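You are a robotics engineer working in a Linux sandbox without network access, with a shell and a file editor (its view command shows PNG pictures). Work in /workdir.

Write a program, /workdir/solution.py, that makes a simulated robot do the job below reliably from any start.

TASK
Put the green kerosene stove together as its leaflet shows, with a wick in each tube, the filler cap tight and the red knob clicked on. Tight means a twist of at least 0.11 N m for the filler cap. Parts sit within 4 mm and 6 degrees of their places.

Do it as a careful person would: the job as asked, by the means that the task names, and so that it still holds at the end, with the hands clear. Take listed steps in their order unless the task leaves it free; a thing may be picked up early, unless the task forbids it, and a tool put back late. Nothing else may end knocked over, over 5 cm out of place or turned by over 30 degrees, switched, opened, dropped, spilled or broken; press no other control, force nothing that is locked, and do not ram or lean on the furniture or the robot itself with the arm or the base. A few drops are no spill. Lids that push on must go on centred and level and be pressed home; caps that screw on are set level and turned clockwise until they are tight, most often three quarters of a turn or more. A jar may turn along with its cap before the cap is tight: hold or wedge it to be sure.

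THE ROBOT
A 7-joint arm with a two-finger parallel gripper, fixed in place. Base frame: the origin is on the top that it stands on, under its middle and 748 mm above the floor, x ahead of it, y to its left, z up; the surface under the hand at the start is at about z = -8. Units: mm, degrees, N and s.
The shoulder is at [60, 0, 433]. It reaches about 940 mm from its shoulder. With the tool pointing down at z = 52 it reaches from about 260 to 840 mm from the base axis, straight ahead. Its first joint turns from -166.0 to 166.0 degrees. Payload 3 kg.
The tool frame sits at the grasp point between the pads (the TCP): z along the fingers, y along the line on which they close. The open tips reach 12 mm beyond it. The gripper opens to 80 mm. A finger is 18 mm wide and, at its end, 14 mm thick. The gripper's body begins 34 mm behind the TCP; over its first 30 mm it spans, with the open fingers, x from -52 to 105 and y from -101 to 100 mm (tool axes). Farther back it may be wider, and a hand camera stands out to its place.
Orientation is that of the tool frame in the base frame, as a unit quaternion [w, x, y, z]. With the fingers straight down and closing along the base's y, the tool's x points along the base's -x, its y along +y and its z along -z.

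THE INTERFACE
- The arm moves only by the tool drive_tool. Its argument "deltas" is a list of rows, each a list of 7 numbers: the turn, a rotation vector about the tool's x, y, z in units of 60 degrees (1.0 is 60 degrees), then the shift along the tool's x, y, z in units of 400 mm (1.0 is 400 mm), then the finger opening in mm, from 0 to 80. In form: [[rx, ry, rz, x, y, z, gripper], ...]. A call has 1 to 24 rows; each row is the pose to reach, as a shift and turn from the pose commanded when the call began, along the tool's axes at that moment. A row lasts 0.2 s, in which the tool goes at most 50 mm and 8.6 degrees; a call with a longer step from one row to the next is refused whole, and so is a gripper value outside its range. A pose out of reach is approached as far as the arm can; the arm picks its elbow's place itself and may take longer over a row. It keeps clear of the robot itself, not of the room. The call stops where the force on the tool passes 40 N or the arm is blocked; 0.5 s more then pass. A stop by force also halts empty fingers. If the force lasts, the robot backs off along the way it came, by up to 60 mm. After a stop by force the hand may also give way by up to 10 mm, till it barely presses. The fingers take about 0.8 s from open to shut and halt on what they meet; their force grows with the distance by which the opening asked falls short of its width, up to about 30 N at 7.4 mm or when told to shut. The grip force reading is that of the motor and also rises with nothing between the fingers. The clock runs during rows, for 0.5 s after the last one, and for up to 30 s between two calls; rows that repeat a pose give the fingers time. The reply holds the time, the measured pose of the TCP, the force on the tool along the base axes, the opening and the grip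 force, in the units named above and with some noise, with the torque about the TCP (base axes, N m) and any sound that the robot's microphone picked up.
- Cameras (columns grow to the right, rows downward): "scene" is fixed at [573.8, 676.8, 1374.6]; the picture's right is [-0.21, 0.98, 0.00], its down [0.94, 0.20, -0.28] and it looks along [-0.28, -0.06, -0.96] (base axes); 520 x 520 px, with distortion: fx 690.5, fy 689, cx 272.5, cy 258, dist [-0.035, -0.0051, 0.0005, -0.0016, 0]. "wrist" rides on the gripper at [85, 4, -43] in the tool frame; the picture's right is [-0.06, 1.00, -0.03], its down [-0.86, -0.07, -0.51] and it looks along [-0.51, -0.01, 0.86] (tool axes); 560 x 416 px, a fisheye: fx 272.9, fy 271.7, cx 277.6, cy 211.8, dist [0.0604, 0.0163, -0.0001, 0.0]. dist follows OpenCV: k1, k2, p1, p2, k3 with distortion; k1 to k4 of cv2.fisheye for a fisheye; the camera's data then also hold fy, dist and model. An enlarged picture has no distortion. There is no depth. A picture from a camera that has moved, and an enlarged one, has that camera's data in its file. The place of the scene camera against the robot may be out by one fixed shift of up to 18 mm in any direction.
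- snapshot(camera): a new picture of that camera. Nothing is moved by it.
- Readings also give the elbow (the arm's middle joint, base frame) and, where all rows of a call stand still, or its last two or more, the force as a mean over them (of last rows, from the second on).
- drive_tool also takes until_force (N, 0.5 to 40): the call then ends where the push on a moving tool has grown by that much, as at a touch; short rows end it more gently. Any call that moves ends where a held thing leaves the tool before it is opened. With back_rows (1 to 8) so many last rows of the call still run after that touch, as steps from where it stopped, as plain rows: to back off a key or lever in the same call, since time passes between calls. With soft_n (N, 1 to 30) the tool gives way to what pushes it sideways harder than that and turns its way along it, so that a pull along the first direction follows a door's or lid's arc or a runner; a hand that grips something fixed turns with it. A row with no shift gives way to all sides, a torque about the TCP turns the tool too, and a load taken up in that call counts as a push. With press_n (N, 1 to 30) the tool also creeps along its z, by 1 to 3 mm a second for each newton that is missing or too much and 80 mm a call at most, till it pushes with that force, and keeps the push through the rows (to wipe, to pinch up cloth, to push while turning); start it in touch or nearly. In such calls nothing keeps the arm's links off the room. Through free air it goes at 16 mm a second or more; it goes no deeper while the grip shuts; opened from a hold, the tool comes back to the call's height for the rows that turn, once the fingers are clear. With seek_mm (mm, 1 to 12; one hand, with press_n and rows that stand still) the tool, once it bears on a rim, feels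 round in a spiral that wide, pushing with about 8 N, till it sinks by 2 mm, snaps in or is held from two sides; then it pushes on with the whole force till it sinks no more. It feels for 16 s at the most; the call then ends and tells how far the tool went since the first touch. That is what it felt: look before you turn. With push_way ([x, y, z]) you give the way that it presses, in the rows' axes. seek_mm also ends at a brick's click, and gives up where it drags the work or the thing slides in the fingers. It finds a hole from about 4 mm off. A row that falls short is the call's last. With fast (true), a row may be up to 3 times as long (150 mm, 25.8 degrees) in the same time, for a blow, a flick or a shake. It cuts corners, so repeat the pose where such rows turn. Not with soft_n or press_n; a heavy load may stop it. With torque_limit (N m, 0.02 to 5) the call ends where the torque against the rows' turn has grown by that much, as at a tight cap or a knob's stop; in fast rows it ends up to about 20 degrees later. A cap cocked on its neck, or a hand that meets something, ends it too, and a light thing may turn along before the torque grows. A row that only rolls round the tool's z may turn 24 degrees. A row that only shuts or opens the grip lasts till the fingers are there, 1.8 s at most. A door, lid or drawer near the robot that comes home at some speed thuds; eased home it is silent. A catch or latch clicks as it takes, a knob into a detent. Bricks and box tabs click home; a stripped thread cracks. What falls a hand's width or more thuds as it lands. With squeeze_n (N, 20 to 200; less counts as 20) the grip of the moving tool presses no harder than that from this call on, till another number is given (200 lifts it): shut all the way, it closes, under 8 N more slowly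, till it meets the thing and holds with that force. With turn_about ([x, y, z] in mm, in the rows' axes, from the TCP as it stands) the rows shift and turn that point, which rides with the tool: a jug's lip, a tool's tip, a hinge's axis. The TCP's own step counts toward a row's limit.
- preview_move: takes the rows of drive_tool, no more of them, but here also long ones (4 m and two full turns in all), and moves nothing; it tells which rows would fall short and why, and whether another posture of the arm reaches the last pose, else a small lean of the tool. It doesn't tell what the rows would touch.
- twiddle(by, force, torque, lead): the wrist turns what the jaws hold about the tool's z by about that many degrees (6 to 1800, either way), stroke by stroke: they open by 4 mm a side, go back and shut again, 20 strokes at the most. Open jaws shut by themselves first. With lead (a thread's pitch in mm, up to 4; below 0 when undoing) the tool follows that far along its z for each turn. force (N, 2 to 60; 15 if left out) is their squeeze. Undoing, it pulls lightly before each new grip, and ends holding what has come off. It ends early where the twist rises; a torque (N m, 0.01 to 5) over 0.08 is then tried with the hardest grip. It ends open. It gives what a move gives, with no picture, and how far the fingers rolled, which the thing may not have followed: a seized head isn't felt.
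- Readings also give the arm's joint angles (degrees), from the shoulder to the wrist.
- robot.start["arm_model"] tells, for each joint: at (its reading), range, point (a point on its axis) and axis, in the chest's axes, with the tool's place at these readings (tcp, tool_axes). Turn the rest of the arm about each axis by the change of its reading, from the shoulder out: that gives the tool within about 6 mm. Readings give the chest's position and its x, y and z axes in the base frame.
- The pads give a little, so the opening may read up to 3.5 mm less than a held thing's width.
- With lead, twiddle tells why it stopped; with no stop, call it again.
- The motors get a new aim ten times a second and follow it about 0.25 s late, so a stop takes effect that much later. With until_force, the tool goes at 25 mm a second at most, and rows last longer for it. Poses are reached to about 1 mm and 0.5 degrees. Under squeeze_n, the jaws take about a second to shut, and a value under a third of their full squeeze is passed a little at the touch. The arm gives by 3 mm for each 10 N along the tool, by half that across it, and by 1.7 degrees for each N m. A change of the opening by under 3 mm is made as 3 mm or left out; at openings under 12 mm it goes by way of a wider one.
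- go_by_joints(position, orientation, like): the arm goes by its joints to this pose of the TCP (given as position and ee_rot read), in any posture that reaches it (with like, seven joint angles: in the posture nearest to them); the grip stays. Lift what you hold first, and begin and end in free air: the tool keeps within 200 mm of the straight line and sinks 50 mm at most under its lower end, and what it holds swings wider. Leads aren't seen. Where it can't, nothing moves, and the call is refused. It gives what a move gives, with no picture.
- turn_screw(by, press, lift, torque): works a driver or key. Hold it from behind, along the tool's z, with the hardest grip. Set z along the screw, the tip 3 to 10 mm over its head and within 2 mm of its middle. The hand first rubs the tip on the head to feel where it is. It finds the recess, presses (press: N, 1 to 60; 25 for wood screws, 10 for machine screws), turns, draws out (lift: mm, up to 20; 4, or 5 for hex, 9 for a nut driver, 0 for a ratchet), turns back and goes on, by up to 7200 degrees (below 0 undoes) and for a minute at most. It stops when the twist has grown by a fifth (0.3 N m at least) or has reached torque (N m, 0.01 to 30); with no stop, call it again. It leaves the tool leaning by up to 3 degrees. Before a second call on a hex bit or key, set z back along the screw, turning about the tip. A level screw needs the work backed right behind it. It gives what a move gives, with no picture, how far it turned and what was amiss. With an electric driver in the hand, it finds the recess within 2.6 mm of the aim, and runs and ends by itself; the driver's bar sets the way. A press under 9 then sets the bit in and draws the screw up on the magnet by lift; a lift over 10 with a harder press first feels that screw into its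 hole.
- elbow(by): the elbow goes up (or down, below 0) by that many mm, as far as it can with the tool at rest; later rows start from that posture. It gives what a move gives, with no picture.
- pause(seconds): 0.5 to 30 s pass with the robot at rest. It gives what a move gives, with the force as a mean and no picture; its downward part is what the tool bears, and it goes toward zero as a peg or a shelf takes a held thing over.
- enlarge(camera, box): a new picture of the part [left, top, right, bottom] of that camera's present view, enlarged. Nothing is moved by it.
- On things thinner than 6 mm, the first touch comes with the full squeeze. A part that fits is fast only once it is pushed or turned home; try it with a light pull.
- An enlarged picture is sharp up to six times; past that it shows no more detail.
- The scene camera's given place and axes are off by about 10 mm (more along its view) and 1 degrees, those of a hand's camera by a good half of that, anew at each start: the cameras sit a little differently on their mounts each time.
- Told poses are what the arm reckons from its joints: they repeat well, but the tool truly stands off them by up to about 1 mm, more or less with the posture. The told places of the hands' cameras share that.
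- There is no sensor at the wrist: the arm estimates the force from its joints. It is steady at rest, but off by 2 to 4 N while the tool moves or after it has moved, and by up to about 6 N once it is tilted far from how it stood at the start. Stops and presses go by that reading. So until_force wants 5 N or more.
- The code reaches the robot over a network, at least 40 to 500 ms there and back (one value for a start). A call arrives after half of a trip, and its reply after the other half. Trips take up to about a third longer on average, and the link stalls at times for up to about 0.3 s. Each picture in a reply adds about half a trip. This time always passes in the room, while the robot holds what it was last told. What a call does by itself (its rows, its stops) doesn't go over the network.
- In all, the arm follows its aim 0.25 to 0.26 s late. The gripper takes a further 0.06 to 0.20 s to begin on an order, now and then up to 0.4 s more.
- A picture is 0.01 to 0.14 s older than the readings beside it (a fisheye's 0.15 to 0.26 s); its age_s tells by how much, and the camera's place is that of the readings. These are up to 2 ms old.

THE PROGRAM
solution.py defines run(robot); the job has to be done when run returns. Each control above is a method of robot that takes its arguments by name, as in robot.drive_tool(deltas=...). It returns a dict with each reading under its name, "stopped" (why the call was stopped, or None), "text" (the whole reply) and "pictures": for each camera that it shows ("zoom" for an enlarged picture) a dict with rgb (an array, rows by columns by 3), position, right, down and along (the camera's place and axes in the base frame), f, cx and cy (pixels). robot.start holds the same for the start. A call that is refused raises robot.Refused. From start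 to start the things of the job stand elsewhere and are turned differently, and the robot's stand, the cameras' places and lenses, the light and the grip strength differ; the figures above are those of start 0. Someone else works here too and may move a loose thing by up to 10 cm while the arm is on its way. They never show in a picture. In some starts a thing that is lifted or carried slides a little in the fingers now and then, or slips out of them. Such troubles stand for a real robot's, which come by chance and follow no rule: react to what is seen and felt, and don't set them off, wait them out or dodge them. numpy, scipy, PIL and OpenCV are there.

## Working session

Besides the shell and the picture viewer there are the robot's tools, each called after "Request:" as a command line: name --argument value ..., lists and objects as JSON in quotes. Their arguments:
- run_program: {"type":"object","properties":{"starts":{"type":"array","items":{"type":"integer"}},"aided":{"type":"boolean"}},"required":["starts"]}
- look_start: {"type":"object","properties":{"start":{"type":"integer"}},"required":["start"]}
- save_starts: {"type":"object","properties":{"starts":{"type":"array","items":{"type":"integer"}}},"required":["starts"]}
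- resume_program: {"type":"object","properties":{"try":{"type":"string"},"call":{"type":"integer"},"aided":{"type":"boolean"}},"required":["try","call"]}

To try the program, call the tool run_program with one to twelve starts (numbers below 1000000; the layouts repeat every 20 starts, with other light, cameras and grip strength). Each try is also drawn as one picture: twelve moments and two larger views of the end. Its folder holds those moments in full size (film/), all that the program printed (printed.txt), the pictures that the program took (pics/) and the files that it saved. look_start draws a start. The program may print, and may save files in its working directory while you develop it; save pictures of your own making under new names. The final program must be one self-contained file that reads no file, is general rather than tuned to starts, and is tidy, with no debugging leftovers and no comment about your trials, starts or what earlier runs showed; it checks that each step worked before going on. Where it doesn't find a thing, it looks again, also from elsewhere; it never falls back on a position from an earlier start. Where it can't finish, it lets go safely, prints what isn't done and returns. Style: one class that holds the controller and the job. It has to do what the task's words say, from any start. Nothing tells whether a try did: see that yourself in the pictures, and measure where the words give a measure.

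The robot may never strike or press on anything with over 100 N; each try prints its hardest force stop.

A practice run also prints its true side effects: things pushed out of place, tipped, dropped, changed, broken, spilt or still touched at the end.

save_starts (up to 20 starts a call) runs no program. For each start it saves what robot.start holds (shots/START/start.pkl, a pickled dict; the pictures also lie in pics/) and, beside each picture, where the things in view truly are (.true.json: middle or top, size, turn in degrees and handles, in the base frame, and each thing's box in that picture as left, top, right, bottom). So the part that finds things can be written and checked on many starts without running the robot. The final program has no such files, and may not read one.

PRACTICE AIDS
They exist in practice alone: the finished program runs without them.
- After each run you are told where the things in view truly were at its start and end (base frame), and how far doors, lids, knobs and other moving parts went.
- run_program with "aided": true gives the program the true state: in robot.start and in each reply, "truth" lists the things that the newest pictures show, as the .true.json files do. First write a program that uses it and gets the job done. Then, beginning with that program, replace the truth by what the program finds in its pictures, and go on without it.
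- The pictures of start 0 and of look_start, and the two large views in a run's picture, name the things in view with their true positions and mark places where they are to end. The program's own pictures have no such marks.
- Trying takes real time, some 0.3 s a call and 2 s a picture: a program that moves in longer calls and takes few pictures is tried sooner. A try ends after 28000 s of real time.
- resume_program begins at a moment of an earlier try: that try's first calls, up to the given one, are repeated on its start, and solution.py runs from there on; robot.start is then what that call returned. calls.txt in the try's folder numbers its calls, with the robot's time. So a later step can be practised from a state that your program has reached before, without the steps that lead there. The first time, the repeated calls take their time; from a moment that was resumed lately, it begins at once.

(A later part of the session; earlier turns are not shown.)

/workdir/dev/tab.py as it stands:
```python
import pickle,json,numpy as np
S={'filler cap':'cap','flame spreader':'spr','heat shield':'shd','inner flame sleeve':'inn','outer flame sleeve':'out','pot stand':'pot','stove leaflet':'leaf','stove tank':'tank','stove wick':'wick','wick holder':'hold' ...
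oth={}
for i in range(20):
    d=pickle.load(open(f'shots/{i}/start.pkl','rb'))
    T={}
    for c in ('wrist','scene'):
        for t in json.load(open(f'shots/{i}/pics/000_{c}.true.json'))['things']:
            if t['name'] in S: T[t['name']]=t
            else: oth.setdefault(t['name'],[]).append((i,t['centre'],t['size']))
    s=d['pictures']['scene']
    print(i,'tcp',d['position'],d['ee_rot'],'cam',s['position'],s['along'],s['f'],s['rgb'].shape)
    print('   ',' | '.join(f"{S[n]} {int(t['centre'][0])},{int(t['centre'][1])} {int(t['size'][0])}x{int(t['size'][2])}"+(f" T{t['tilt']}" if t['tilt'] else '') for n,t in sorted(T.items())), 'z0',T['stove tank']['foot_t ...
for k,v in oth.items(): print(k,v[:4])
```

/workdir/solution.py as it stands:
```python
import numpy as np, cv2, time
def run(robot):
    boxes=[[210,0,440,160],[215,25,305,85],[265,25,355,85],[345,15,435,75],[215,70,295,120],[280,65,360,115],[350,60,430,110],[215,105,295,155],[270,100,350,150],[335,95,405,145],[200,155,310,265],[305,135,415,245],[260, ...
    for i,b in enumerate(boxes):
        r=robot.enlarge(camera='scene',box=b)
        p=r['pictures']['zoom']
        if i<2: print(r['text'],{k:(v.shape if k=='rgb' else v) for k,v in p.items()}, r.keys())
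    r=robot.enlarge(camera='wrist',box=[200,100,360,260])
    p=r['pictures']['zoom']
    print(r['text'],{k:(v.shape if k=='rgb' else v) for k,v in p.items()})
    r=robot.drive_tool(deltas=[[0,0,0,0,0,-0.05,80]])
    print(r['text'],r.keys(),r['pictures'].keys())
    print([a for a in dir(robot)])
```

Request:
run_program --starts '[4]' --aided true

```text
start 4: the program ran to its end; ended at 8 s after 18 calls; force stops 0; side effects: none; picture: runs/002_start4/film.png
truly, at the start (base frame, mm): stove tank middle [118.0, 447.0, 48.0], turned 129.0 degrees; stove wick middle [222.0, 583.0, 24.0], turned 50.0 degrees; stove wick middle [195.0, 555.0, 24.0], turned 178.0 degrees; stove wick middle [195.0, 610.0, 24.0], turned -41.0 degrees; stove wick middle [167.0, 582.0, 24.0], turned -174.0 degrees; stove wick middle [167.0, 638.0, 24.0], turned -155.0 degrees; stove wick middle [139.0, 610.0, 24.0], turned -169.0 degrees; inner flame sleeve middle [37.0, 722.0, 33.0], turned 31.0 degrees; outer flame sleeve middle [-132.0, 699.0, 40.0], turned 107.0 degrees; flame spreader middle [421.0, 326.0, 7.0], turned 113.0 degrees; heat shield middle [288.0, 224.0, 47.0], turned 129.0 degrees; pot stand middle [-20.0, 600.0, 60.0], turned 160.0 degrees; filler cap middle [545.0, 226.0, 1.0], turned 22.0 degrees; wick knob middle [289.0, 477.0, 2.0], turned 35.0 degrees; barrel lid middle [477.0, 158.0, 3.0], turned 145.0 degrees; press barrel middle [449.0, 57.0, 42.0], turned 157.0 degrees
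truly, at the end (base frame, mm): stove tank middle [118.0, 447.0, 48.0], turned 129.0 degrees; stove wick middle [222.0, 583.0, 24.0], turned 50.0 degrees; stove wick middle [195.0, 555.0, 24.0], turned 178.0 degrees; stove wick middle [195.0, 610.0, 24.0], turned -41.0 degrees; stove wick middle [167.0, 582.0, 24.0], turned -174.0 degrees; stove wick middle [167.0, 638.0, 24.0], turned -155.0 degrees; stove wick middle [139.0, 610.0, 24.0], turned -169.0 degrees; inner flame sleeve middle [37.0, 722.0, 33.0], turned 31.0 degrees; outer flame sleeve middle [-132.0, 699.0, 40.0], turned 107.0 degrees; flame spreader middle [421.0, 326.0, 7.0], turned 113.0 degrees; heat shield middle [288.0, 224.0, 47.0], turned 129.0 degrees; pot stand middle [-20.0, 600.0, 60.0], turned 160.0 degrees; filler cap middle [545.0, 226.0, 1.0], turned 22.0 degrees; wick knob middle [289.0, 477.0, 2.0], turned 35.0 degrees; barrel lid middle [477.0, 158.0, 3.0], turned 145.0 degrees; press barrel middle [449.0, 57.0, 42.0], turned 157.0 degrees
2.24 times; it has an f, cx and cy of its own {'position': array([ 423.8,  637.3, 1075.9]), 'right': array([-0.5853,  0.8108,  0.    ]), 'down': array([ 0.7879,  0.5687, -0.2362]), 'along': array([-0.1915, -0.1382, -0.9717]), 'f': 1154.0, 'cx': 89.0, 'cy': 614.1, 'age_s': 0.12, 'rgb': (520, 520, 3)} dict_keys(['stopped', 'text', '2.24 times; it has an f, cx and cy of its own', 'truth', 'pictures'])
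5.75 times; it has an f, cx and cy of its own {'position': array([ 423.8,  637.3, 1075.9]), 'right': array([-0.5853,  0.8108,  0.    ]), 'down': array([ 0.7879,  0.5687, -0.2362]), 'along': array([-0.1915, -0.1382, -0.9717]), 'f': 2958.5, 'cx': 199.2, 'cy': 1384.2, 'age_s': 0.1, 'rgb': (520, 520, 3)} dict_keys(['stopped', 'text', '5.75 times; it has an f, cx and cy of its own', 'truth', 'pictures'])
3.33 times; it has an f, cx and cy of its own {'position': array([411.4, 233.7, 343.2]), 'right': array([ 0.0199,  0.9995, -0.0224]), 'down': array([ 0.8301, -0.0041,  0.5577]), 'along': array([ 0.5574, -0.0297, -0.8298]), 'f': 971.7, 'cx': 277.6, 'cy': 343.6, 'age_s': 0.204, 'rgb': (560, 560, 3)}
time: 7.7
position: [497.5, 238.0, 320.7]
ee_rot: [0.0, 0.0, 1.0, 0.0]
contact_force: [0.1, -0.2, -1.1]
ft_torque: [-0.03, 0.1, -0.12]
finger_gap: 80.0
finger_force: 0.0
joint angles: [28.2, 0.4, 0.4, 135.9, 0.0, 43.7, 28.7]
elbow: [135.1, 41.0, 748.0]
joints allow a turn about the tool's z of: [90.0, -230.0]
chest position: [-0.0, 0.1, 432.9]
chest axes: [[1.0, 0.0, 0.0], [0.0, 1.0, 0.0], [0.0, 0.0, 1.0]] dict_keys(['stopped', 'text', 'time', 'position', 'ee_rot', 'contact_force', 'ft_torque', 'finger_gap', 'finger_force', 'joint angles', 'elbow', "joints allow a turn about the tool's z of", 'chest position', 'chest axes', 'truth', 'pictures']) dict_keys([])
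['Refused', '__class__', '__copy__', '__deepcopy__', '__delattr__', '__dict__', '__dir__', '__doc__', '__eq__', '__firstlineno__', '__format__', '__ge__', '__getattr__', '__getattribute__', '__getstate__', '__gt__', '__hash__', '__init__', '__init_subclass__', '__le__', '__lt__', '__module__', '__ne__', '__new__', '__reduce__', '__reduce_ex__', '__repr__', '__setattr__', '__sizeof__', '__static_attributes__', '__str__', '__subclasshook__', '__weakref__', '_answer', '_n', 'start']
```

```bash
cd /workdir; ls -R runs/002_start4 | head -100; cat runs/002_start4/calls.txt; cat > dev/mt.py <<'E'
import sys,cv2,numpy as np
out=sys.argv[1]; cols=int(sys.argv[2]); fs=sys.argv[3:]
ims=[cv2.imread(f) for f in fs]
h=max(i.shape[0] for i in ims); w=max(i.shape[1] for i in ims)
ims=[cv2.copyMakeBorder(i,0,h-i.shape[0],0,w-i.shape[1],cv2.BORDER_CONSTANT) for i in ims]
while len(ims)%cols: ims.append(np.zeros_like(ims[0]))
m=np.vstack([np.hstack(ims[k:k+cols]) for k in range(0,len(ims),cols)])
import os
s=float(os.environ.get('S',1))
if s!=1: m=cv2.resize(m,None,fx=s,fy=s,interpolation=cv2.INTER_AREA)
cv2.imwrite(out,m)
E
```

```text
runs/002_start4:
calls.txt
film
film.png
pics
printed.txt
solution.py

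runs/002_start4/film:
00_0s.png
01_0s.png
02_0s.png
03_5s.png
04_5s.png
05_5s.png
06_5s.png
07_5s.png
08_5s.png
09_8s.png
10_8s.png
11_8s.png

runs/002_start4/pics:
000_scene.json
000_scene.png
000_wrist.json
000_wrist.png
001_zoom.json
001_zoom.png
002_zoom.json
002_zoom.png
003_zoom.json
003_zoom.png
004_zoom.json
004_zoom.png
005_zoom.json
005_zoom.png
006_zoom.json
006_zoom.png
007_zoom.json
007_zoom.png
008_zoom.json
008_zoom.png
009_zoom.json
009_zoom.png
010_zoom.json
010_zoom.png
011_zoom.json
011_zoom.png
012_zoom.json
012_zoom.png
013_zoom.json
013_zoom.png
015_zoom.json
015_zoom.png
016_zoom.json
016_zoom.png
017_zoom.json
017_zoom.png
018_zoom.json
018_zoom.png
1 0.1 s enlarge
2 0.5 s enlarge
3 0.9 s enlarge
4 1.5 s enlarge
5 1.9 s enlarge
6 2.3 s enlarge
7 2.7 s enlarge
8 3.0 s enlarge
9 3.4 s enlarge
10 3.9 s enlarge
11 4.2 s enlarge
12 4.6 s enlarge
13 5.0 s enlarge
14 5.4 s enlarge
15 5.8 s enlarge
16 6.2 s enlarge
17 6.6 s enlarge
18 7.7 s drive_tool
```

```bash
cd /workdir; P=runs/002_start4/pics; python3 dev/mt.py v/a.png 3 $P/00[2-9]_zoom.png $P/010_zoom.png; python3 dev/mt.py v/b.png 3 $P/01[1-7]_zoom.png
```

```text
(no output)
```

View /workdir/v/a.png

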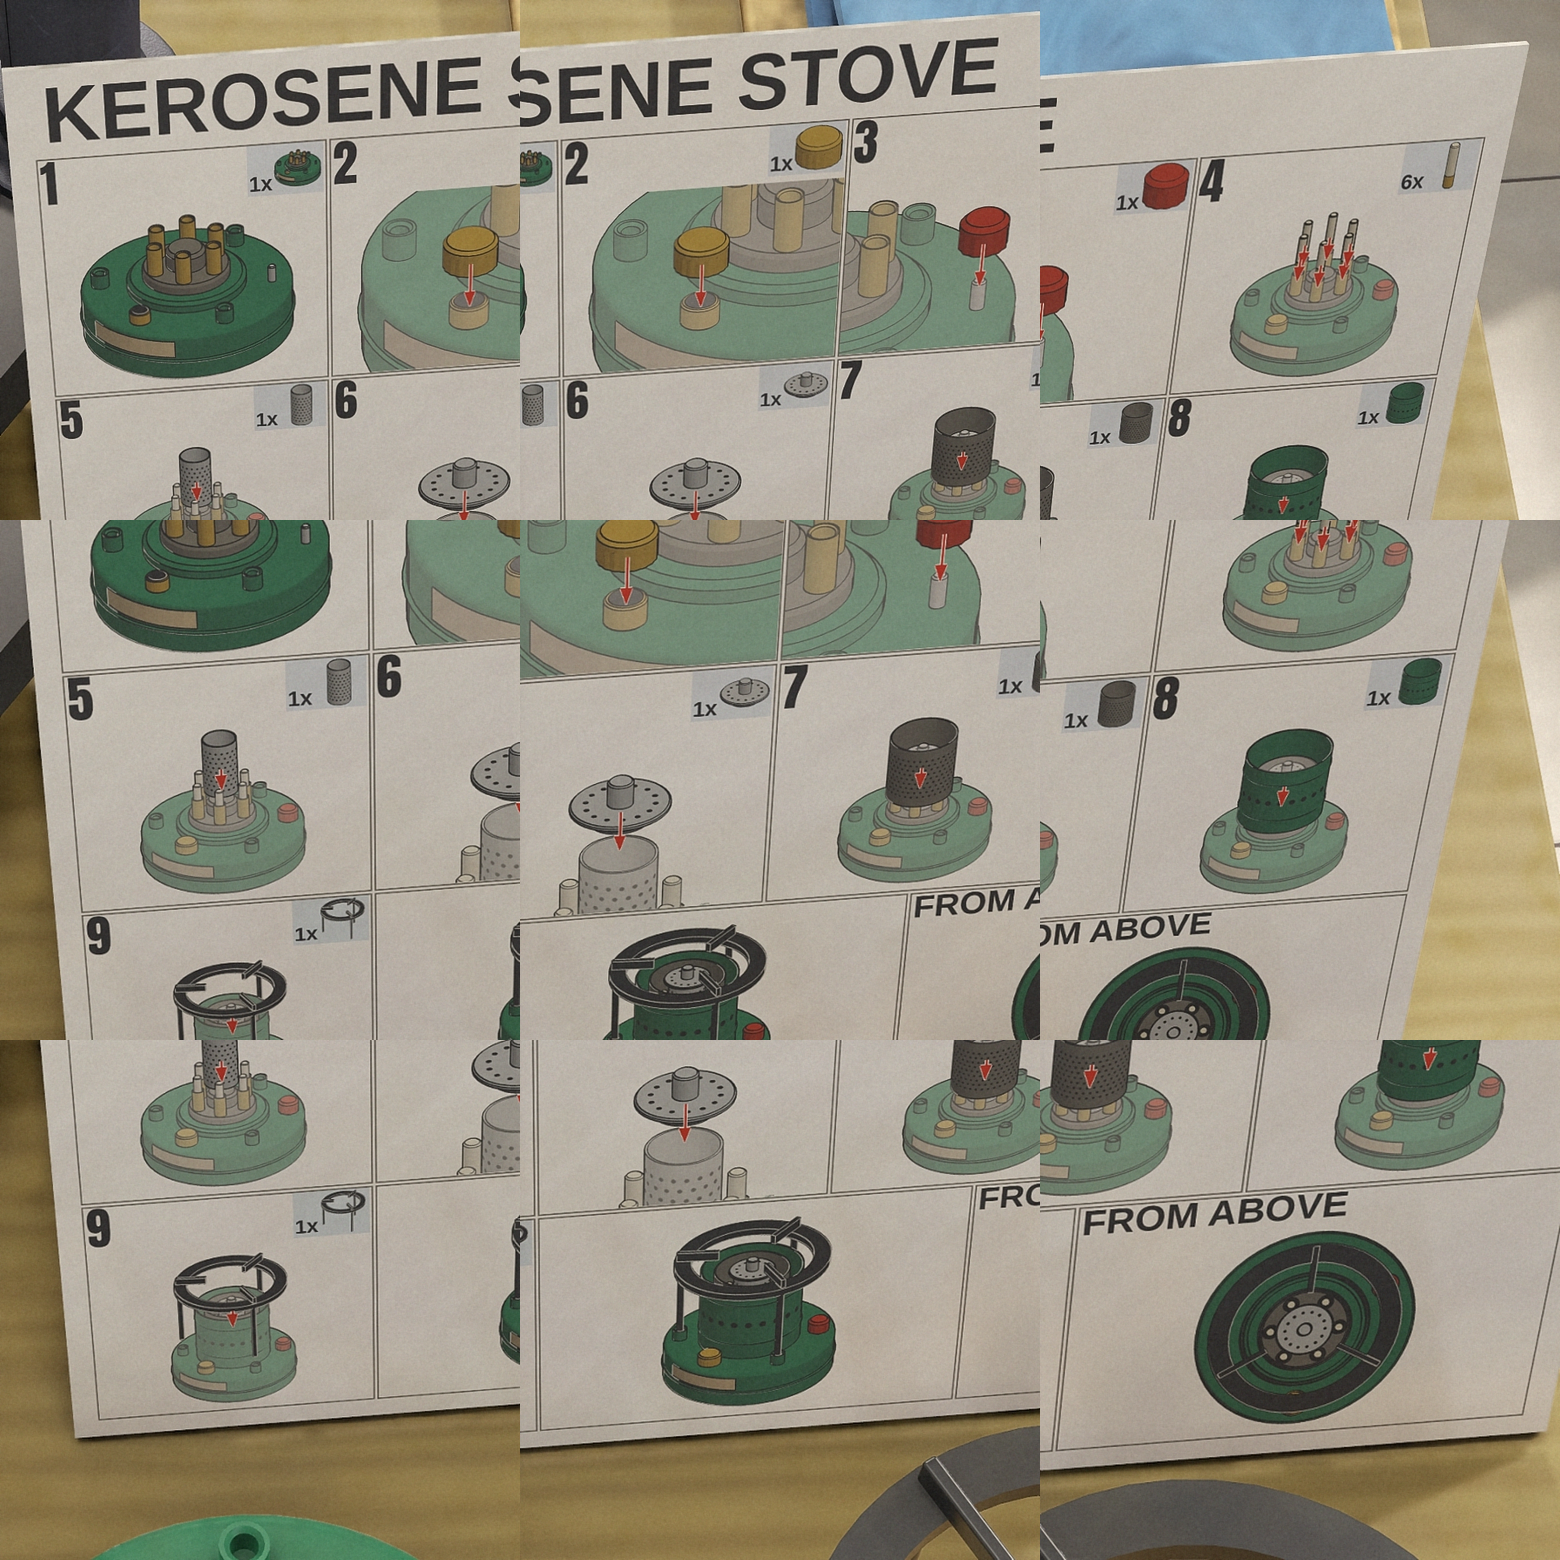

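View /workdir/v/b.png

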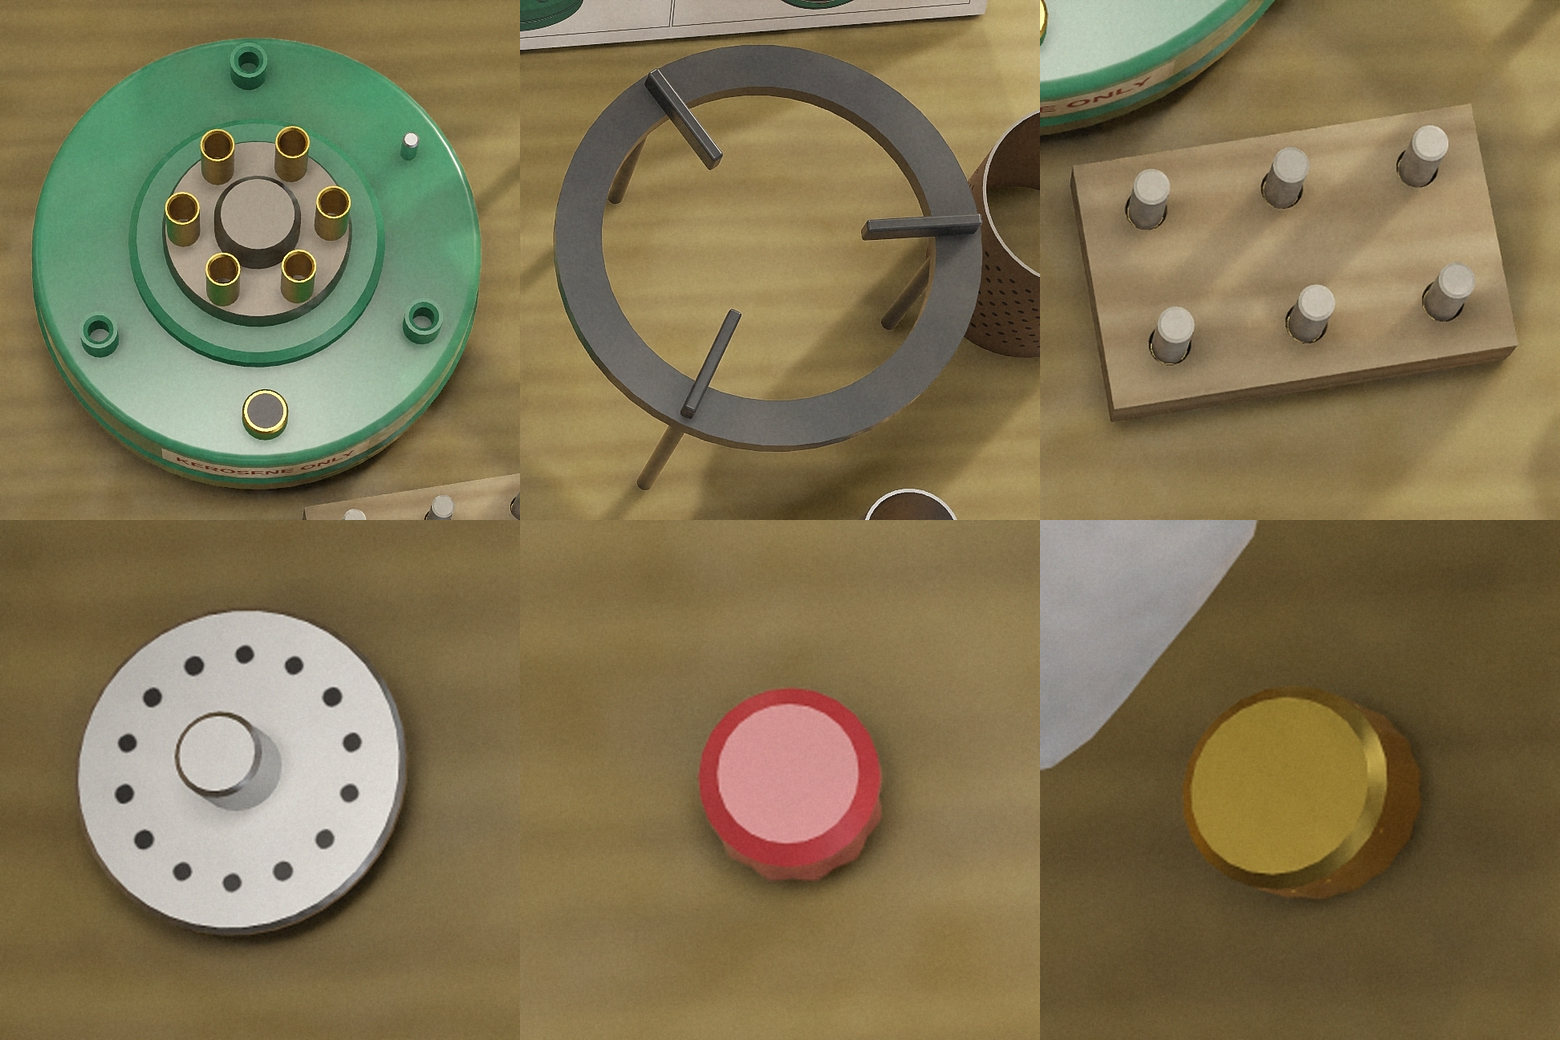

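```bash
cd /workdir
cat > dev/base.py <<'E'
import numpy as np, cv2, pickle, time
from scipy.spatial.transform import Rotation as Rot
SH=np.array([60.,0,433])
def rz(a): return Rot.from_euler('z',a,degrees=True).as_matrix()
def ry(a): return Rot.from_euler('y',a,degrees=True).as_matrix()
def rx(a): return Rot.from_euler('x',a,degrees=True).as_matrix()
def down(yaw,pitch=0,roll=0): return rz(yaw)@ry(-pitch)@rx(roll)@np.diag([-1.,1,-1])
def wrap(a): return (a+180)%360-180
def azim(p): return np.degrees(np.arctan2(p[1]-SH[1],p[0]-SH[0]))
def heading(R): return np.degrees(np.arctan2(-R[0,1]-R[1,0],R[1,1]-R[0,0]))
class Dev:
    def __init__(s,robot):
        s.r=robot; s.take(robot.start); s.gap=80; s.log=[]
        w=robot.start['pictures'].get('wrist') or robot.snapshot(camera='wrist')['pictures']['wrist']
        s.w=w
        s.cR=s.R.T@np.array([w['right'],w['down'],w['along']]).T; s.cp=s.R.T@(w['position']-s.p)
        s.T={}
        s.truth(robot.start)
    def truth(s,r):
        n={}
        for t in r.get('truth',[]): n.setdefault(t['name'],[]).append(t)
        s.T.update(n)
    def take(s,r):
        s.last=r
        s.p=np.array(r['position'],float); q=r['ee_rot']; s.R=Rot.from_quat([q[1],q[2],q[3],q[0]]).as_matrix(); s.q=r['joint angles']
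        return r
    def rows(s,poses,gap=None):
        g=s.gap if gap is None else gap
        return [list(map(float,np.r_[Rot.from_matrix(s.R.T@R).as_rotvec(degrees=True)/60,s.R.T@(p-s.p)/400,g])) for p,R in poses]
    def drive(s,poses,**k): return s.take(s.r.drive_tool(deltas=s.rows(poses),**k))
    def move(s,p,R=None,step=40,still=1,**k):
        p=np.array(p,float); R=s.R if R is None else R
        p0,R0=s.p,s.R
        h0,h1=heading(R0),heading(R)
        rel=lambda h,p:wrap(h-azim(p)-45)+45
        dh=rel(h1,p)-rel(h0,p0)+wrap(azim(p)-azim(p0))
        t0=Rot.from_matrix(down(h0).T@R0).as_rotvec(); t1=Rot.from_matrix(down(h1).T@R).as_rotvec()
        n=int(max(1,np.ceil(np.linalg.norm(p-p0)/step),np.ceil(np.hypot(dh,np.degrees(np.linalg.norm(t1-t0)))/7.5)))
        P=[(p0+(p-p0)*t,down(h0+dh*t)@Rot.from_rotvec(t0+(t1-t0)*t).as_matrix()) for t in np.arange(1,n+1)/n]
        P+=[P[-1]]*still
        for i in range(0,len(P),22):
            r=s.drive(P[i:i+22],**k)
            if r['stopped']:
                print('STOP',r['stopped']); break
        return r
    def settle(s,p,R,tol=0.15):
        for i in range(3):
            if np.linalg.norm(p-s.p)<tol and np.degrees(Rot.from_matrix(s.R.T@R).magnitude())<0.15: break
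            s.drive([(p,R)]*2)
    def grip(s,g,n=1,**k):
        s.gap=g
        return s.drive([(s.p,s.R)]*n,**k)
    def fish(s,X):
        c=(np.atleast_2d(X)-(s.p+s.R@s.cp))@(s.R@s.cR)
        r=np.hypot(c[:,0],c[:,1]); th=np.arctan2(r,c[:,2]); k=s.w['dist']
        d=th*(1+k[0]*th**2+k[1]*th**4+k[2]*th**6+k[3]*th**8)/np.maximum(r,1e-9)
        return np.c_[s.w['f']*d*c[:,0]+s.w['cx'],s.w['fy']*d*c[:,1]+s.w['cy']]
    def zoom(s,X,rad,tag=''):
        X=np.array(X,float)
        u=s.fish(X)[0]; h=max(45,s.w['f']*np.arctan(rad/np.linalg.norm(X-(s.p+s.R@s.cp))))
        box=[max(0,u[0]-h),max(0,u[1]-h),min(560,u[0]+h),min(416,u[1]+h)]
        return s.box(box,tag)
    def box(s,box,tag='',cam='wrist'):
        box=[int(round(b)) for b in box]
        r=s.r.enlarge(camera=cam,box=box); s.truth(r)
        s.log.append(dict(tag=tag,box=box,p=s.p,R=s.R,q=s.q,gap=s.last['finger_gap'],pic=r['pictures']['zoom'],truth=r.get('truth')))
        return s.log[-1]
    def scene(s,X,rad,tag=''):
        if not hasattr(s,'sc'): s.sc=s.r.start['pictures'].get('scene') or s.r.snapshot(camera='scene')['pictures']['scene']
        c=s.sc; v=np.array([c['right'],c['down'],c['along']])@(X-c['position'])
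        u=v[:2]/v[2]*c['f']+[c['cx'],c['cy']]; h=rad/v[2]*c['f']
        return s.box(np.clip([u[0]-h,u[1]-h,u[0]+h,u[1]+h],0,520),tag,'scene')
    def snap(s,tag='',cam='wrist'):
        r=s.r.snapshot(camera=cam); s.truth(r)
        s.log.append(dict(tag=tag,p=s.p,R=s.R,q=s.q,gap=s.last['finger_gap'],pic=r['pictures'][cam],truth=r.get('truth')))
        return s.log[-1]
    def view(s,X,yaw,dist,off=15,pitch=0,roll=0):
        R=down(yaw,pitch,roll); d=R@np.array([-np.sin(np.radians(off)),0,np.cos(np.radians(off))])
        p=np.array(X)-d*dist-R@s.cp
        r=s.move(p,R,still=2)
        return p,R
    def save(s):
        pickle.dump(dict(log=s.log,start=s.r.start,T=s.T),open('log.pkl','wb'))
    def c(s,n,i=0): return np.array(s.T[n][i]['centre'],float)
    def top(s,n,i=0): return np.r_[s.T[n][i]['centre'][:2],s.T[n][i]['foot_top_z'][1]].astype(float)
E
cat > dev/e1.py <<'E'
def run(robot):
    d=Dev(robot); t0=time.time()
    print(robot.start['truth'][:2])
    d.move(d.p+[0,0,60])
    tk=d.top('stove tank')-[0,0,35]; a=azim(tk)
    for yaw,dist,off,pitch,roll in [(0,300,15,0,0),(0,220,20,0,0),(-90,220,20,0,0),(-45,220,25,-20,0),(90,220,20,0,0),(90,220,25,0,20),(90,220,25,0,-20),(180,220,20,0,0),(180,240,30,20,0),(180,240,40,25,0),(130,240,45,30,0),(180,300,20,0,0)]:
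        p,R=d.view(tk,a+yaw,dist,off,pitch,roll)
        print('err',np.round(d.p-p,2),np.round(Rot.from_matrix(R.T@d.R).as_rotvec(degrees=True),2),d.q,d.last['contact_force'],d.last['ft_torque'])
        d.zoom(tk,115,'tank'); d.zoom(tk+[0,0,25],52,'tubes')
    for n,rad in [('filler cap',25),('wick knob',25),('flame spreader',40),('pot stand',130),('heat shield',95),('outer flame sleeve',80),('inner flame sleeve',60),('stove wick',80)]:
        X=np.mean([t['centre'] for t in d.T[n]],0); a=azim(X)
        d.move(np.r_[d.p[:2],max(d.p[2],280)])
        big=rad>50
        for yaw,dist,off,pitch in [(100,330 if big else 260,20,0),(180,330 if big else 260,20,0),(180,330 if big else 280,40,25)]:
            p,R=d.view(X,a+yaw,dist,off,pitch)
            print(n,'err',np.round(d.p-p,2),np.round(Rot.from_matrix(R.T@d.R).as_rotvec(degrees=True),2),d.q)
            d.zoom(X,rad,n)
    print(time.time()-t0)
    d.save()
E
cat dev/base.py dev/e1.py > solution.py
```

```text
(no output)
```

Request:
run_program --starts '[10]' --aided true

```text
start 10: the program ran to its end; ended at 152 s after 93 calls; force stops 0; side effects: none; picture: runs/003_start10/film.png
truly, at the start (base frame, mm): stove tank middle [415.0, 299.0, 49.0], turned 99.0 degrees; stove wick middle [562.0, 485.0, 25.0], turned -165.0 degrees; stove wick middle [524.0, 477.0, 25.0], turned -122.0 degrees; stove wick middle [554.0, 523.0, 25.0], turned 91.0 degrees; stove wick middle [516.0, 515.0, 25.0], turned 4.0 degrees; stove wick middle [547.0, 561.0, 25.0], turned -168.0 degrees; stove wick middle [508.0, 553.0, 25.0], turned -88.0 degrees; inner flame sleeve middle [501.0, 633.0, 34.0], turned 25.0 degrees; outer flame sleeve middle [303.0, 662.0, 41.0], turned 31.0 degrees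; flame spreader middle [536.0, -49.0, 8.0], turned -42.0 degrees; heat shield middle [335.0, 24.0, 48.0], turned 9.0 degrees; pot stand middle [364.0, 508.0, 61.0], turned 94.0 degrees; filler cap middle [556.0, 129.0, 2.0], turned 19.0 degrees; wick knob middle [558.0, 177.0, 3.0], turned -103.0 degrees
truly, at the end (base frame, mm): stove tank middle [415.0, 299.0, 49.0], turned 99.0 degrees; stove wick middle [562.0, 485.0, 25.0], turned -165.0 degrees; stove wick middle [524.0, 477.0, 25.0], turned -122.0 degrees; stove wick middle [554.0, 523.0, 25.0], turned 91.0 degrees; stove wick middle [516.0, 515.0, 25.0], turned 4.0 degrees; stove wick middle [547.0, 561.0, 25.0], turned -168.0 degrees; stove wick middle [508.0, 553.0, 25.0], turned -88.0 degrees; inner flame sleeve middle [501.0, 633.0, 34.0], turned 25.0 degrees; outer flame sleeve middle [303.0, 662.0, 41.0], turned 31.0 degrees; flame spreader middle [536.0, -49.0, 8.0], turned -42.0 degrees; heat shield middle [335.0, 24.0, 48.0], turned 9.0 degrees; pot stand middle [364.0, 508.0, 61.0], turned 94.0 degrees; filler cap middle [556.0, 129.0, 2.0], turned 19.0 degrees; wick knob middle [558.0, 177.0, 3.0], turned -103.0 degrees; wick holder middle [535.0, 519.0, 7.0], turned 101.0 degrees
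0.35 -0.05 -0.22] [ 0.03 -0.16  0.24] [-33.4, 25.2, 45.2, 133.7, -33.9, 32.6, -75.9]
filler cap err [-0.35  0.4  -0.22] [-0.14  0.21 -0.35] [-46.7, 33.7, 57.9, 132.1, -48.6, 39.0, -147.2]
filler cap err [ 0.05 -0.85 -0.59] [0.46 0.02 0.24] [-10.8, 71.0, 42.2, 64.0, -38.6, 84.7, -163.7]
wick knob err [-0.26 -0.29  0.58] [-0.18  0.37 -0.28] [-23.8, 25.6, 41.5, 130.7, -31.8, 33.8, -77.8]
wick knob err [-0.29  0.03 -0.52] [0.23 0.04 0.23] [-37.8, 33.8, 54.9, 129.2, -45.6, 39.3, -149.1]
wick knob err [-0.05  0.64 -0.79] [-0.01 -0.08 -0.01] [-1.3, 73.8, 39.9, 55.3, -37.1, 87.8, -166.4]
flame spreader err [ 1.06 -0.21  0.78] [ 0.08 -0.08 -0.34] [-42.0, 15.0, 34.0, 141.4, -18.1, 27.3, -87.1]
flame spreader err [-0.71  0.16 -0.32] [-0.13 -0.22  0.31] [-58.1, 19.4, 48.4, 140.7, -30.1, 29.9, -158.5]
flame spreader err [ 0.43  0.16 -0.29] [-0.09  0.14  0.13] [-30.9, 60.4, 34.1, 78.8, -30.0, 76.3, -164.5]
pot stand err [-0.46 -0.52 -0.9 ] [-0.25 -0.07  0.08] [6.7, 23.9, 53.9, 114.6, -24.0, 53.5, -86.0]
pot stand err [-0.21  0.24  0.2 ] [-0.06  0.1  -0.23] [1.4, 36.5, 65.6, 109.0, -38.6, 60.3, -156.0]
pot stand err [-26.06 -43.26  36.58] [0.09 7.17 0.14] [50.8, 75.1, 30.8, 27.1, -28.4, 99.1, -174.6]
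heat shield err [1.82 1.9  2.6 ] [-0.52  0.26  0.03] [-6.6, -40.8, 9.8, 173.7, 8.2, 47.4, -109.6]
heat shield err [-0.28 -0.19 -0.3 ] [-0.    0.11 -0.06] [9.4, -35.9, -6.0, 171.5, -5.0, 44.2, -177.0]
heat shield err [ 0.15  0.53 -0.02] [ 0.14  0.27 -0.09] [11.8, 24.1, -7.0, 123.4, 3.4, 57.5, -182.7]
outer flame sleeve err [ 0.26 -0.21  1.1 ] [-0.24 -0.09 -0.06] [57.7, 35.8, 13.0, 86.3, -8.8, 59.2, -97.0]
outer flame sleeve err [ 0.17 -0.38 -0.1 ] [0.03 0.16 0.05] [50.7, 41.8, 25.8, 79.7, -19.0, 62.6, -170.3]
outer flame sleeve err [ -42.09 -115.46   90.68] [ 0.16 17.98  0.04] [64.3, 73.1, 21.5, 24.9, -20.1, 90.5, -176.6]
inner flame sleeve err [ 0.07  1.71 -1.  ] [-0.25 -0.06 -0.04] [52.5, 51.9, 2.0, 58.7, -1.6, 69.7, -101.0]
inner flame sleeve err [0.51 0.18 0.5 ] [ 0.05 -0.1  -0.04] [48.2, 59.9, 14.9, 45.5, -13.2, 75.9, -176.1]
inner flame sleeve err [ -96.35 -138.52  122.68] [ 1.000e-02  2.397e+01 -5.000e-02] [50.8, 68.9, 14.0, 29.3, -13.2, 83.6, -177.5]
stove wick err [-0.56  0.39  0.  ] [ 0.27 -0.32 -0.07] [46.4, 35.8, -0.9, 88.0, 1.0, 56.1, -102.4]
stove wick err [ 0.58 -0.49  0.3 ] [-0.47 -0.08  0.24] [37.7, 40.5, 12.8, 80.8, -10.1, 59.8, -174.7]
stove wick err [-83.29 -90.62  89.48] [-0.11 17.56  0.02] [43.7, 69.8, 11.2, 32.3, -10.5, 85.9, -177.7]
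149.45937657356262
```

```bash
cd /workdir; ls runs/*10; cat runs/*start10/printed.txt
```

```text
calls.txt
film
film.png
log.pkl
pics
printed.txt
solution.py
[{'name': 'stove tank', 'centre': [415.0, 299.0, 49.0], 'size': [200.0, 200.0, 107.0], 'yaw': 99.0, 'tilt': 0, 'foot_top_z': [-5.0, 102.0]}, {'name': 'stove wick', 'centre': [562.0, 485.0, 25.0], 'size': [10.0, 10.0, 50.0], 'yaw': -165.0, 'tilt': 0, 'foot_top_z': [0.0, 50.0]}]
err [ 0.15  0.29 -0.58] [ 0.15 -0.07 -0.03] [32.4, -1.6, 8.0, 140.2, 0.1, 41.4, 0.2] [0.4, -0.5, 0.9] [-0.13, -0.04, -0.01]
err [ 0.01  0.64 -0.23] [-0.29  0.14 -0.03] [32.0, 9.7, 8.1, 141.3, -2.1, 29.3, 1.7] [-0.6, 0.3, -1.2] [-0.13, -0.15, -0.01]
err [-0.26 -0.81 -0.13] [-0.15 -0.31  0.16] [39.5, 7.6, -1.4, 144.2, -0.3, 28.0, 88.4] [-0.9, 0.0, -0.7] [-0.05, -0.15, 0.03]
err [ 0.06 -0.03  0.12] [-0.04  0.17 -0.13] [26.5, 20.5, 6.3, 124.5, 12.7, 52.0, 28.1] [-0.3, -1.2, 0.9] [0.1, -0.29, -0.11]
err [-0.24  0.51  0.07] [ 0.1  -0.05  0.16] [18.7, 7.8, 22.5, 144.8, -6.1, 28.0, -83.5] [-0.5, -0.9, 0.0] [-0.01, -0.25, -0.06]
err [ 0.15 -0.63 -0.03] [-0.04  0.08 -0.18] [23.6, 24.5, 16.8, 118.5, -8.1, 58.4, -84.6] [-0.8, -1.0, -0.3] [-0.17, -0.26, -0.15]
err [-0.08  1.01  0.08] [-0.16  0.04 -0.05] [54.5, 5.5, -19.0, 164.6, -18.3, -10.1, -75.9] [-0.3, -0.9, 0.4] [0.04, -0.1, 0.03]
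err [-0.11 -0.54  0.27] [0.03 0.25 0.23] [-42.9, 31.4, 77.2, 143.9, -51.3, 40.6, -144.2] [0.0, -1.2, -0.1] [-0.08, -0.24, 0.13]
err [-0.32  0.97 -0.08] [ 0.02 -0.22 -0.04] [-12.3, 48.9, 59.4, 108.3, -41.2, 72.9, -153.1] [0.1, -0.2, -0.1] [-0.12, -0.1, -0.17]
err [-0.22 -1.34 -0.69] [-0.18 -0.04  0.12] [-2.8, 57.8, 52.8, 94.8, -42.0, 78.8, -155.1] [-0.6, 0.4, 0.4] [-0.08, -0.26, -0.15]
err [ 1.08  0.56 -0.05] [ 0.02 -0.26 -0.15] [-18.9, 57.1, 49.0, 102.2, -25.9, 65.1, -129.5] [0.0, -0.4, 0.3] [0.01, -0.29, -0.08]
err [-1.14 -0.07 -0.21] [-0.15  0.07 -0.13] [-51.9, 27.6, 91.7, 138.8, -38.1, 48.8, -153.0] [-0.5, -0.3, 0.1] [0.05, -0.07, -0.12]
filler cap err [ 0.35 -0.05 -0.22] [ 0.03 -0.16  0.24] [-33.4, 25.2, 45.2, 133.7, -33.9, 32.6, -75.9]
filler cap err [-0.35  0.4  -0.22] [-0.14  0.21 -0.35] [-46.7, 33.7, 57.9, 132.1, -48.6, 39.0, -147.2]
filler cap err [ 0.05 -0.85 -0.59] [0.46 0.02 0.24] [-10.8, 71.0, 42.2, 64.0, -38.6, 84.7, -163.7]
wick knob err [-0.26 -0.29  0.58] [-0.18  0.37 -0.28] [-23.8, 25.6, 41.5, 130.7, -31.8, 33.8, -77.8]
wick knob err [-0.29  0.03 -0.52] [0.23 0.04 0.23] [-37.8, 33.8, 54.9, 129.2, -45.6, 39.3, -149.1]
wick knob err [-0.05  0.64 -0.79] [-0.01 -0.08 -0.01] [-1.3, 73.8, 39.9, 55.3, -37.1, 87.8, -166.4]
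flame spreader err [ 1.06 -0.21  0.78] [ 0.08 -0.08 -0.34] [-42.0, 15.0, 34.0, 141.4, -18.1, 27.3, -87.1]
flame spreader err [-0.71  0.16 -0.32] [-0.13 -0.22  0.31] [-58.1, 19.4, 48.4, 140.7, -30.1, 29.9, -158.5]
flame spreader err [ 0.43  0.16 -0.29] [-0.09  0.14  0.13] [-30.9, 60.4, 34.1, 78.8, -30.0, 76.3, -164.5]
pot stand err [-0.46 -0.52 -0.9 ] [-0.25 -0.07  0.08] [6.7, 23.9, 53.9, 114.6, -24.0, 53.5, -86.0]
pot stand err [-0.21  0.24  0.2 ] [-0.06  0.1  -0.23] [1.4, 36.5, 65.6, 109.0, -38.6, 60.3, -156.0]
pot stand err [-26.06 -43.26  36.58] [0.09 7.17 0.14] [50.8, 75.1, 30.8, 27.1, -28.4, 99.1, -174.6]
heat shield err [1.82 1.9  2.6 ] [-0.52  0.26  0.03] [-6.6, -40.8, 9.8, 173.7, 8.2, 47.4, -109.6]
heat shield err [-0.28 -0.19 -0.3 ] [-0.    0.11 -0.06] [9.4, -35.9, -6.0, 171.5, -5.0, 44.2, -177.0]
heat shield err [ 0.15  0.53 -0.02] [ 0.14  0.27 -0.09] [11.8, 24.1, -7.0, 123.4, 3.4, 57.5, -182.7]
outer flame sleeve err [ 0.26 -0.21  1.1 ] [-0.24 -0.09 -0.06] [57.7, 35.8, 13.0, 86.3, -8.8, 59.2, -97.0]
outer flame sleeve err [ 0.17 -0.38 -0.1 ] [0.03 0.16 0.05] [50.7, 41.8, 25.8, 79.7, -19.0, 62.6, -170.3]
outer flame sleeve err [ -42.09 -115.46   90.68] [ 0.16 17.98  0.04] [64.3, 73.1, 21.5, 24.9, -20.1, 90.5, -176.6]
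inner flame sleeve err [ 0.07  1.71 -1.  ] [-0.25 -0.06 -0.04] [52.5, 51.9, 2.0, 58.7, -1.6, 69.7, -101.0]
inner flame sleeve err [0.51 0.18 0.5 ] [ 0.05 -0.1  -0.04] [48.2, 59.9, 14.9, 45.5, -13.2, 75.9, -176.1]
inner flame sleeve err [ -96.35 -138.52  122.68] [ 1.000e-02  2.397e+01 -5.000e-02] [50.8, 68.9, 14.0, 29.3, -13.2, 83.6, -177.5]
stove wick err [-0.56  0.39  0.  ] [ 0.27 -0.32 -0.07] [46.4, 35.8, -0.9, 88.0, 1.0, 56.1, -102.4]
stove wick err [ 0.58 -0.49  0.3 ] [-0.47 -0.08  0.24] [37.7, 40.5, 12.8, 80.8, -10.1, 59.8, -174.7]
stove wick err [-83.29 -90.62  89.48] [-0.11 17.56  0.02] [43.7, 69.8, 11.2, 32.3, -10.5, 85.9, -177.7]
149.45937657356262
```

```bash
cd /workdir; cat > dev/lg.py <<'E'
import sys,pickle,cv2,numpy as np,os,glob
# lg.py run cols idx...   (idx may be tag names)
run=sys.argv[1]
if not os.path.exists(run): run=sorted(glob.glob(f'runs/{run}*'))[-1]
L=pickle.load(open(run+'/log.pkl','rb'))['log']
cols=int(sys.argv[2]); sel=[]
for a in sys.argv[3:]:
    sel+= [int(a)] if a.lstrip('-').isdigit() else [i for i,l in enumerate(L) if l['tag']==a]
if not sel: print([(i,l['tag']) for i,l in enumerate(L)]); sys.exit()
ims=[]
for i in sel:
    im=np.ascontiguousarray(L[i]['pic']['rgb'][...,::-1]); cv2.putText(im,f"{i} {L[i]['tag']}",(4,18),0,0.7,(0,255,255),2); ims.append(im)
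h=max(i.shape[0] for i in ims); w=max(i.shape[1] for i in ims)
ims=[cv2.copyMakeBorder(i,0,h-i.shape[0],0,w-i.shape[1],cv2.BORDER_CONSTANT) for i in ims]
while len(ims)%cols: ims.append(np.zeros_like(ims[0]))
m=np.vstack([np.hstack(ims[k:k+cols]) for k in range(0,len(ims),cols)])
s=float(os.environ.get('S',1))
if s!=1: m=cv2.resize(m,None,fx=s,fy=s,interpolation=cv2.INTER_AREA)
cv2.imwrite(os.environ.get('O','v/a.png'),m)
E
python3 dev/lg.py 003 3 0 1 3 18 19 21; S=0.7 O=v/b.png python3 dev/lg.py 003 4 24 26 29 32 33 35 36 38 39 42 45 46
```

```text
(no output)
```

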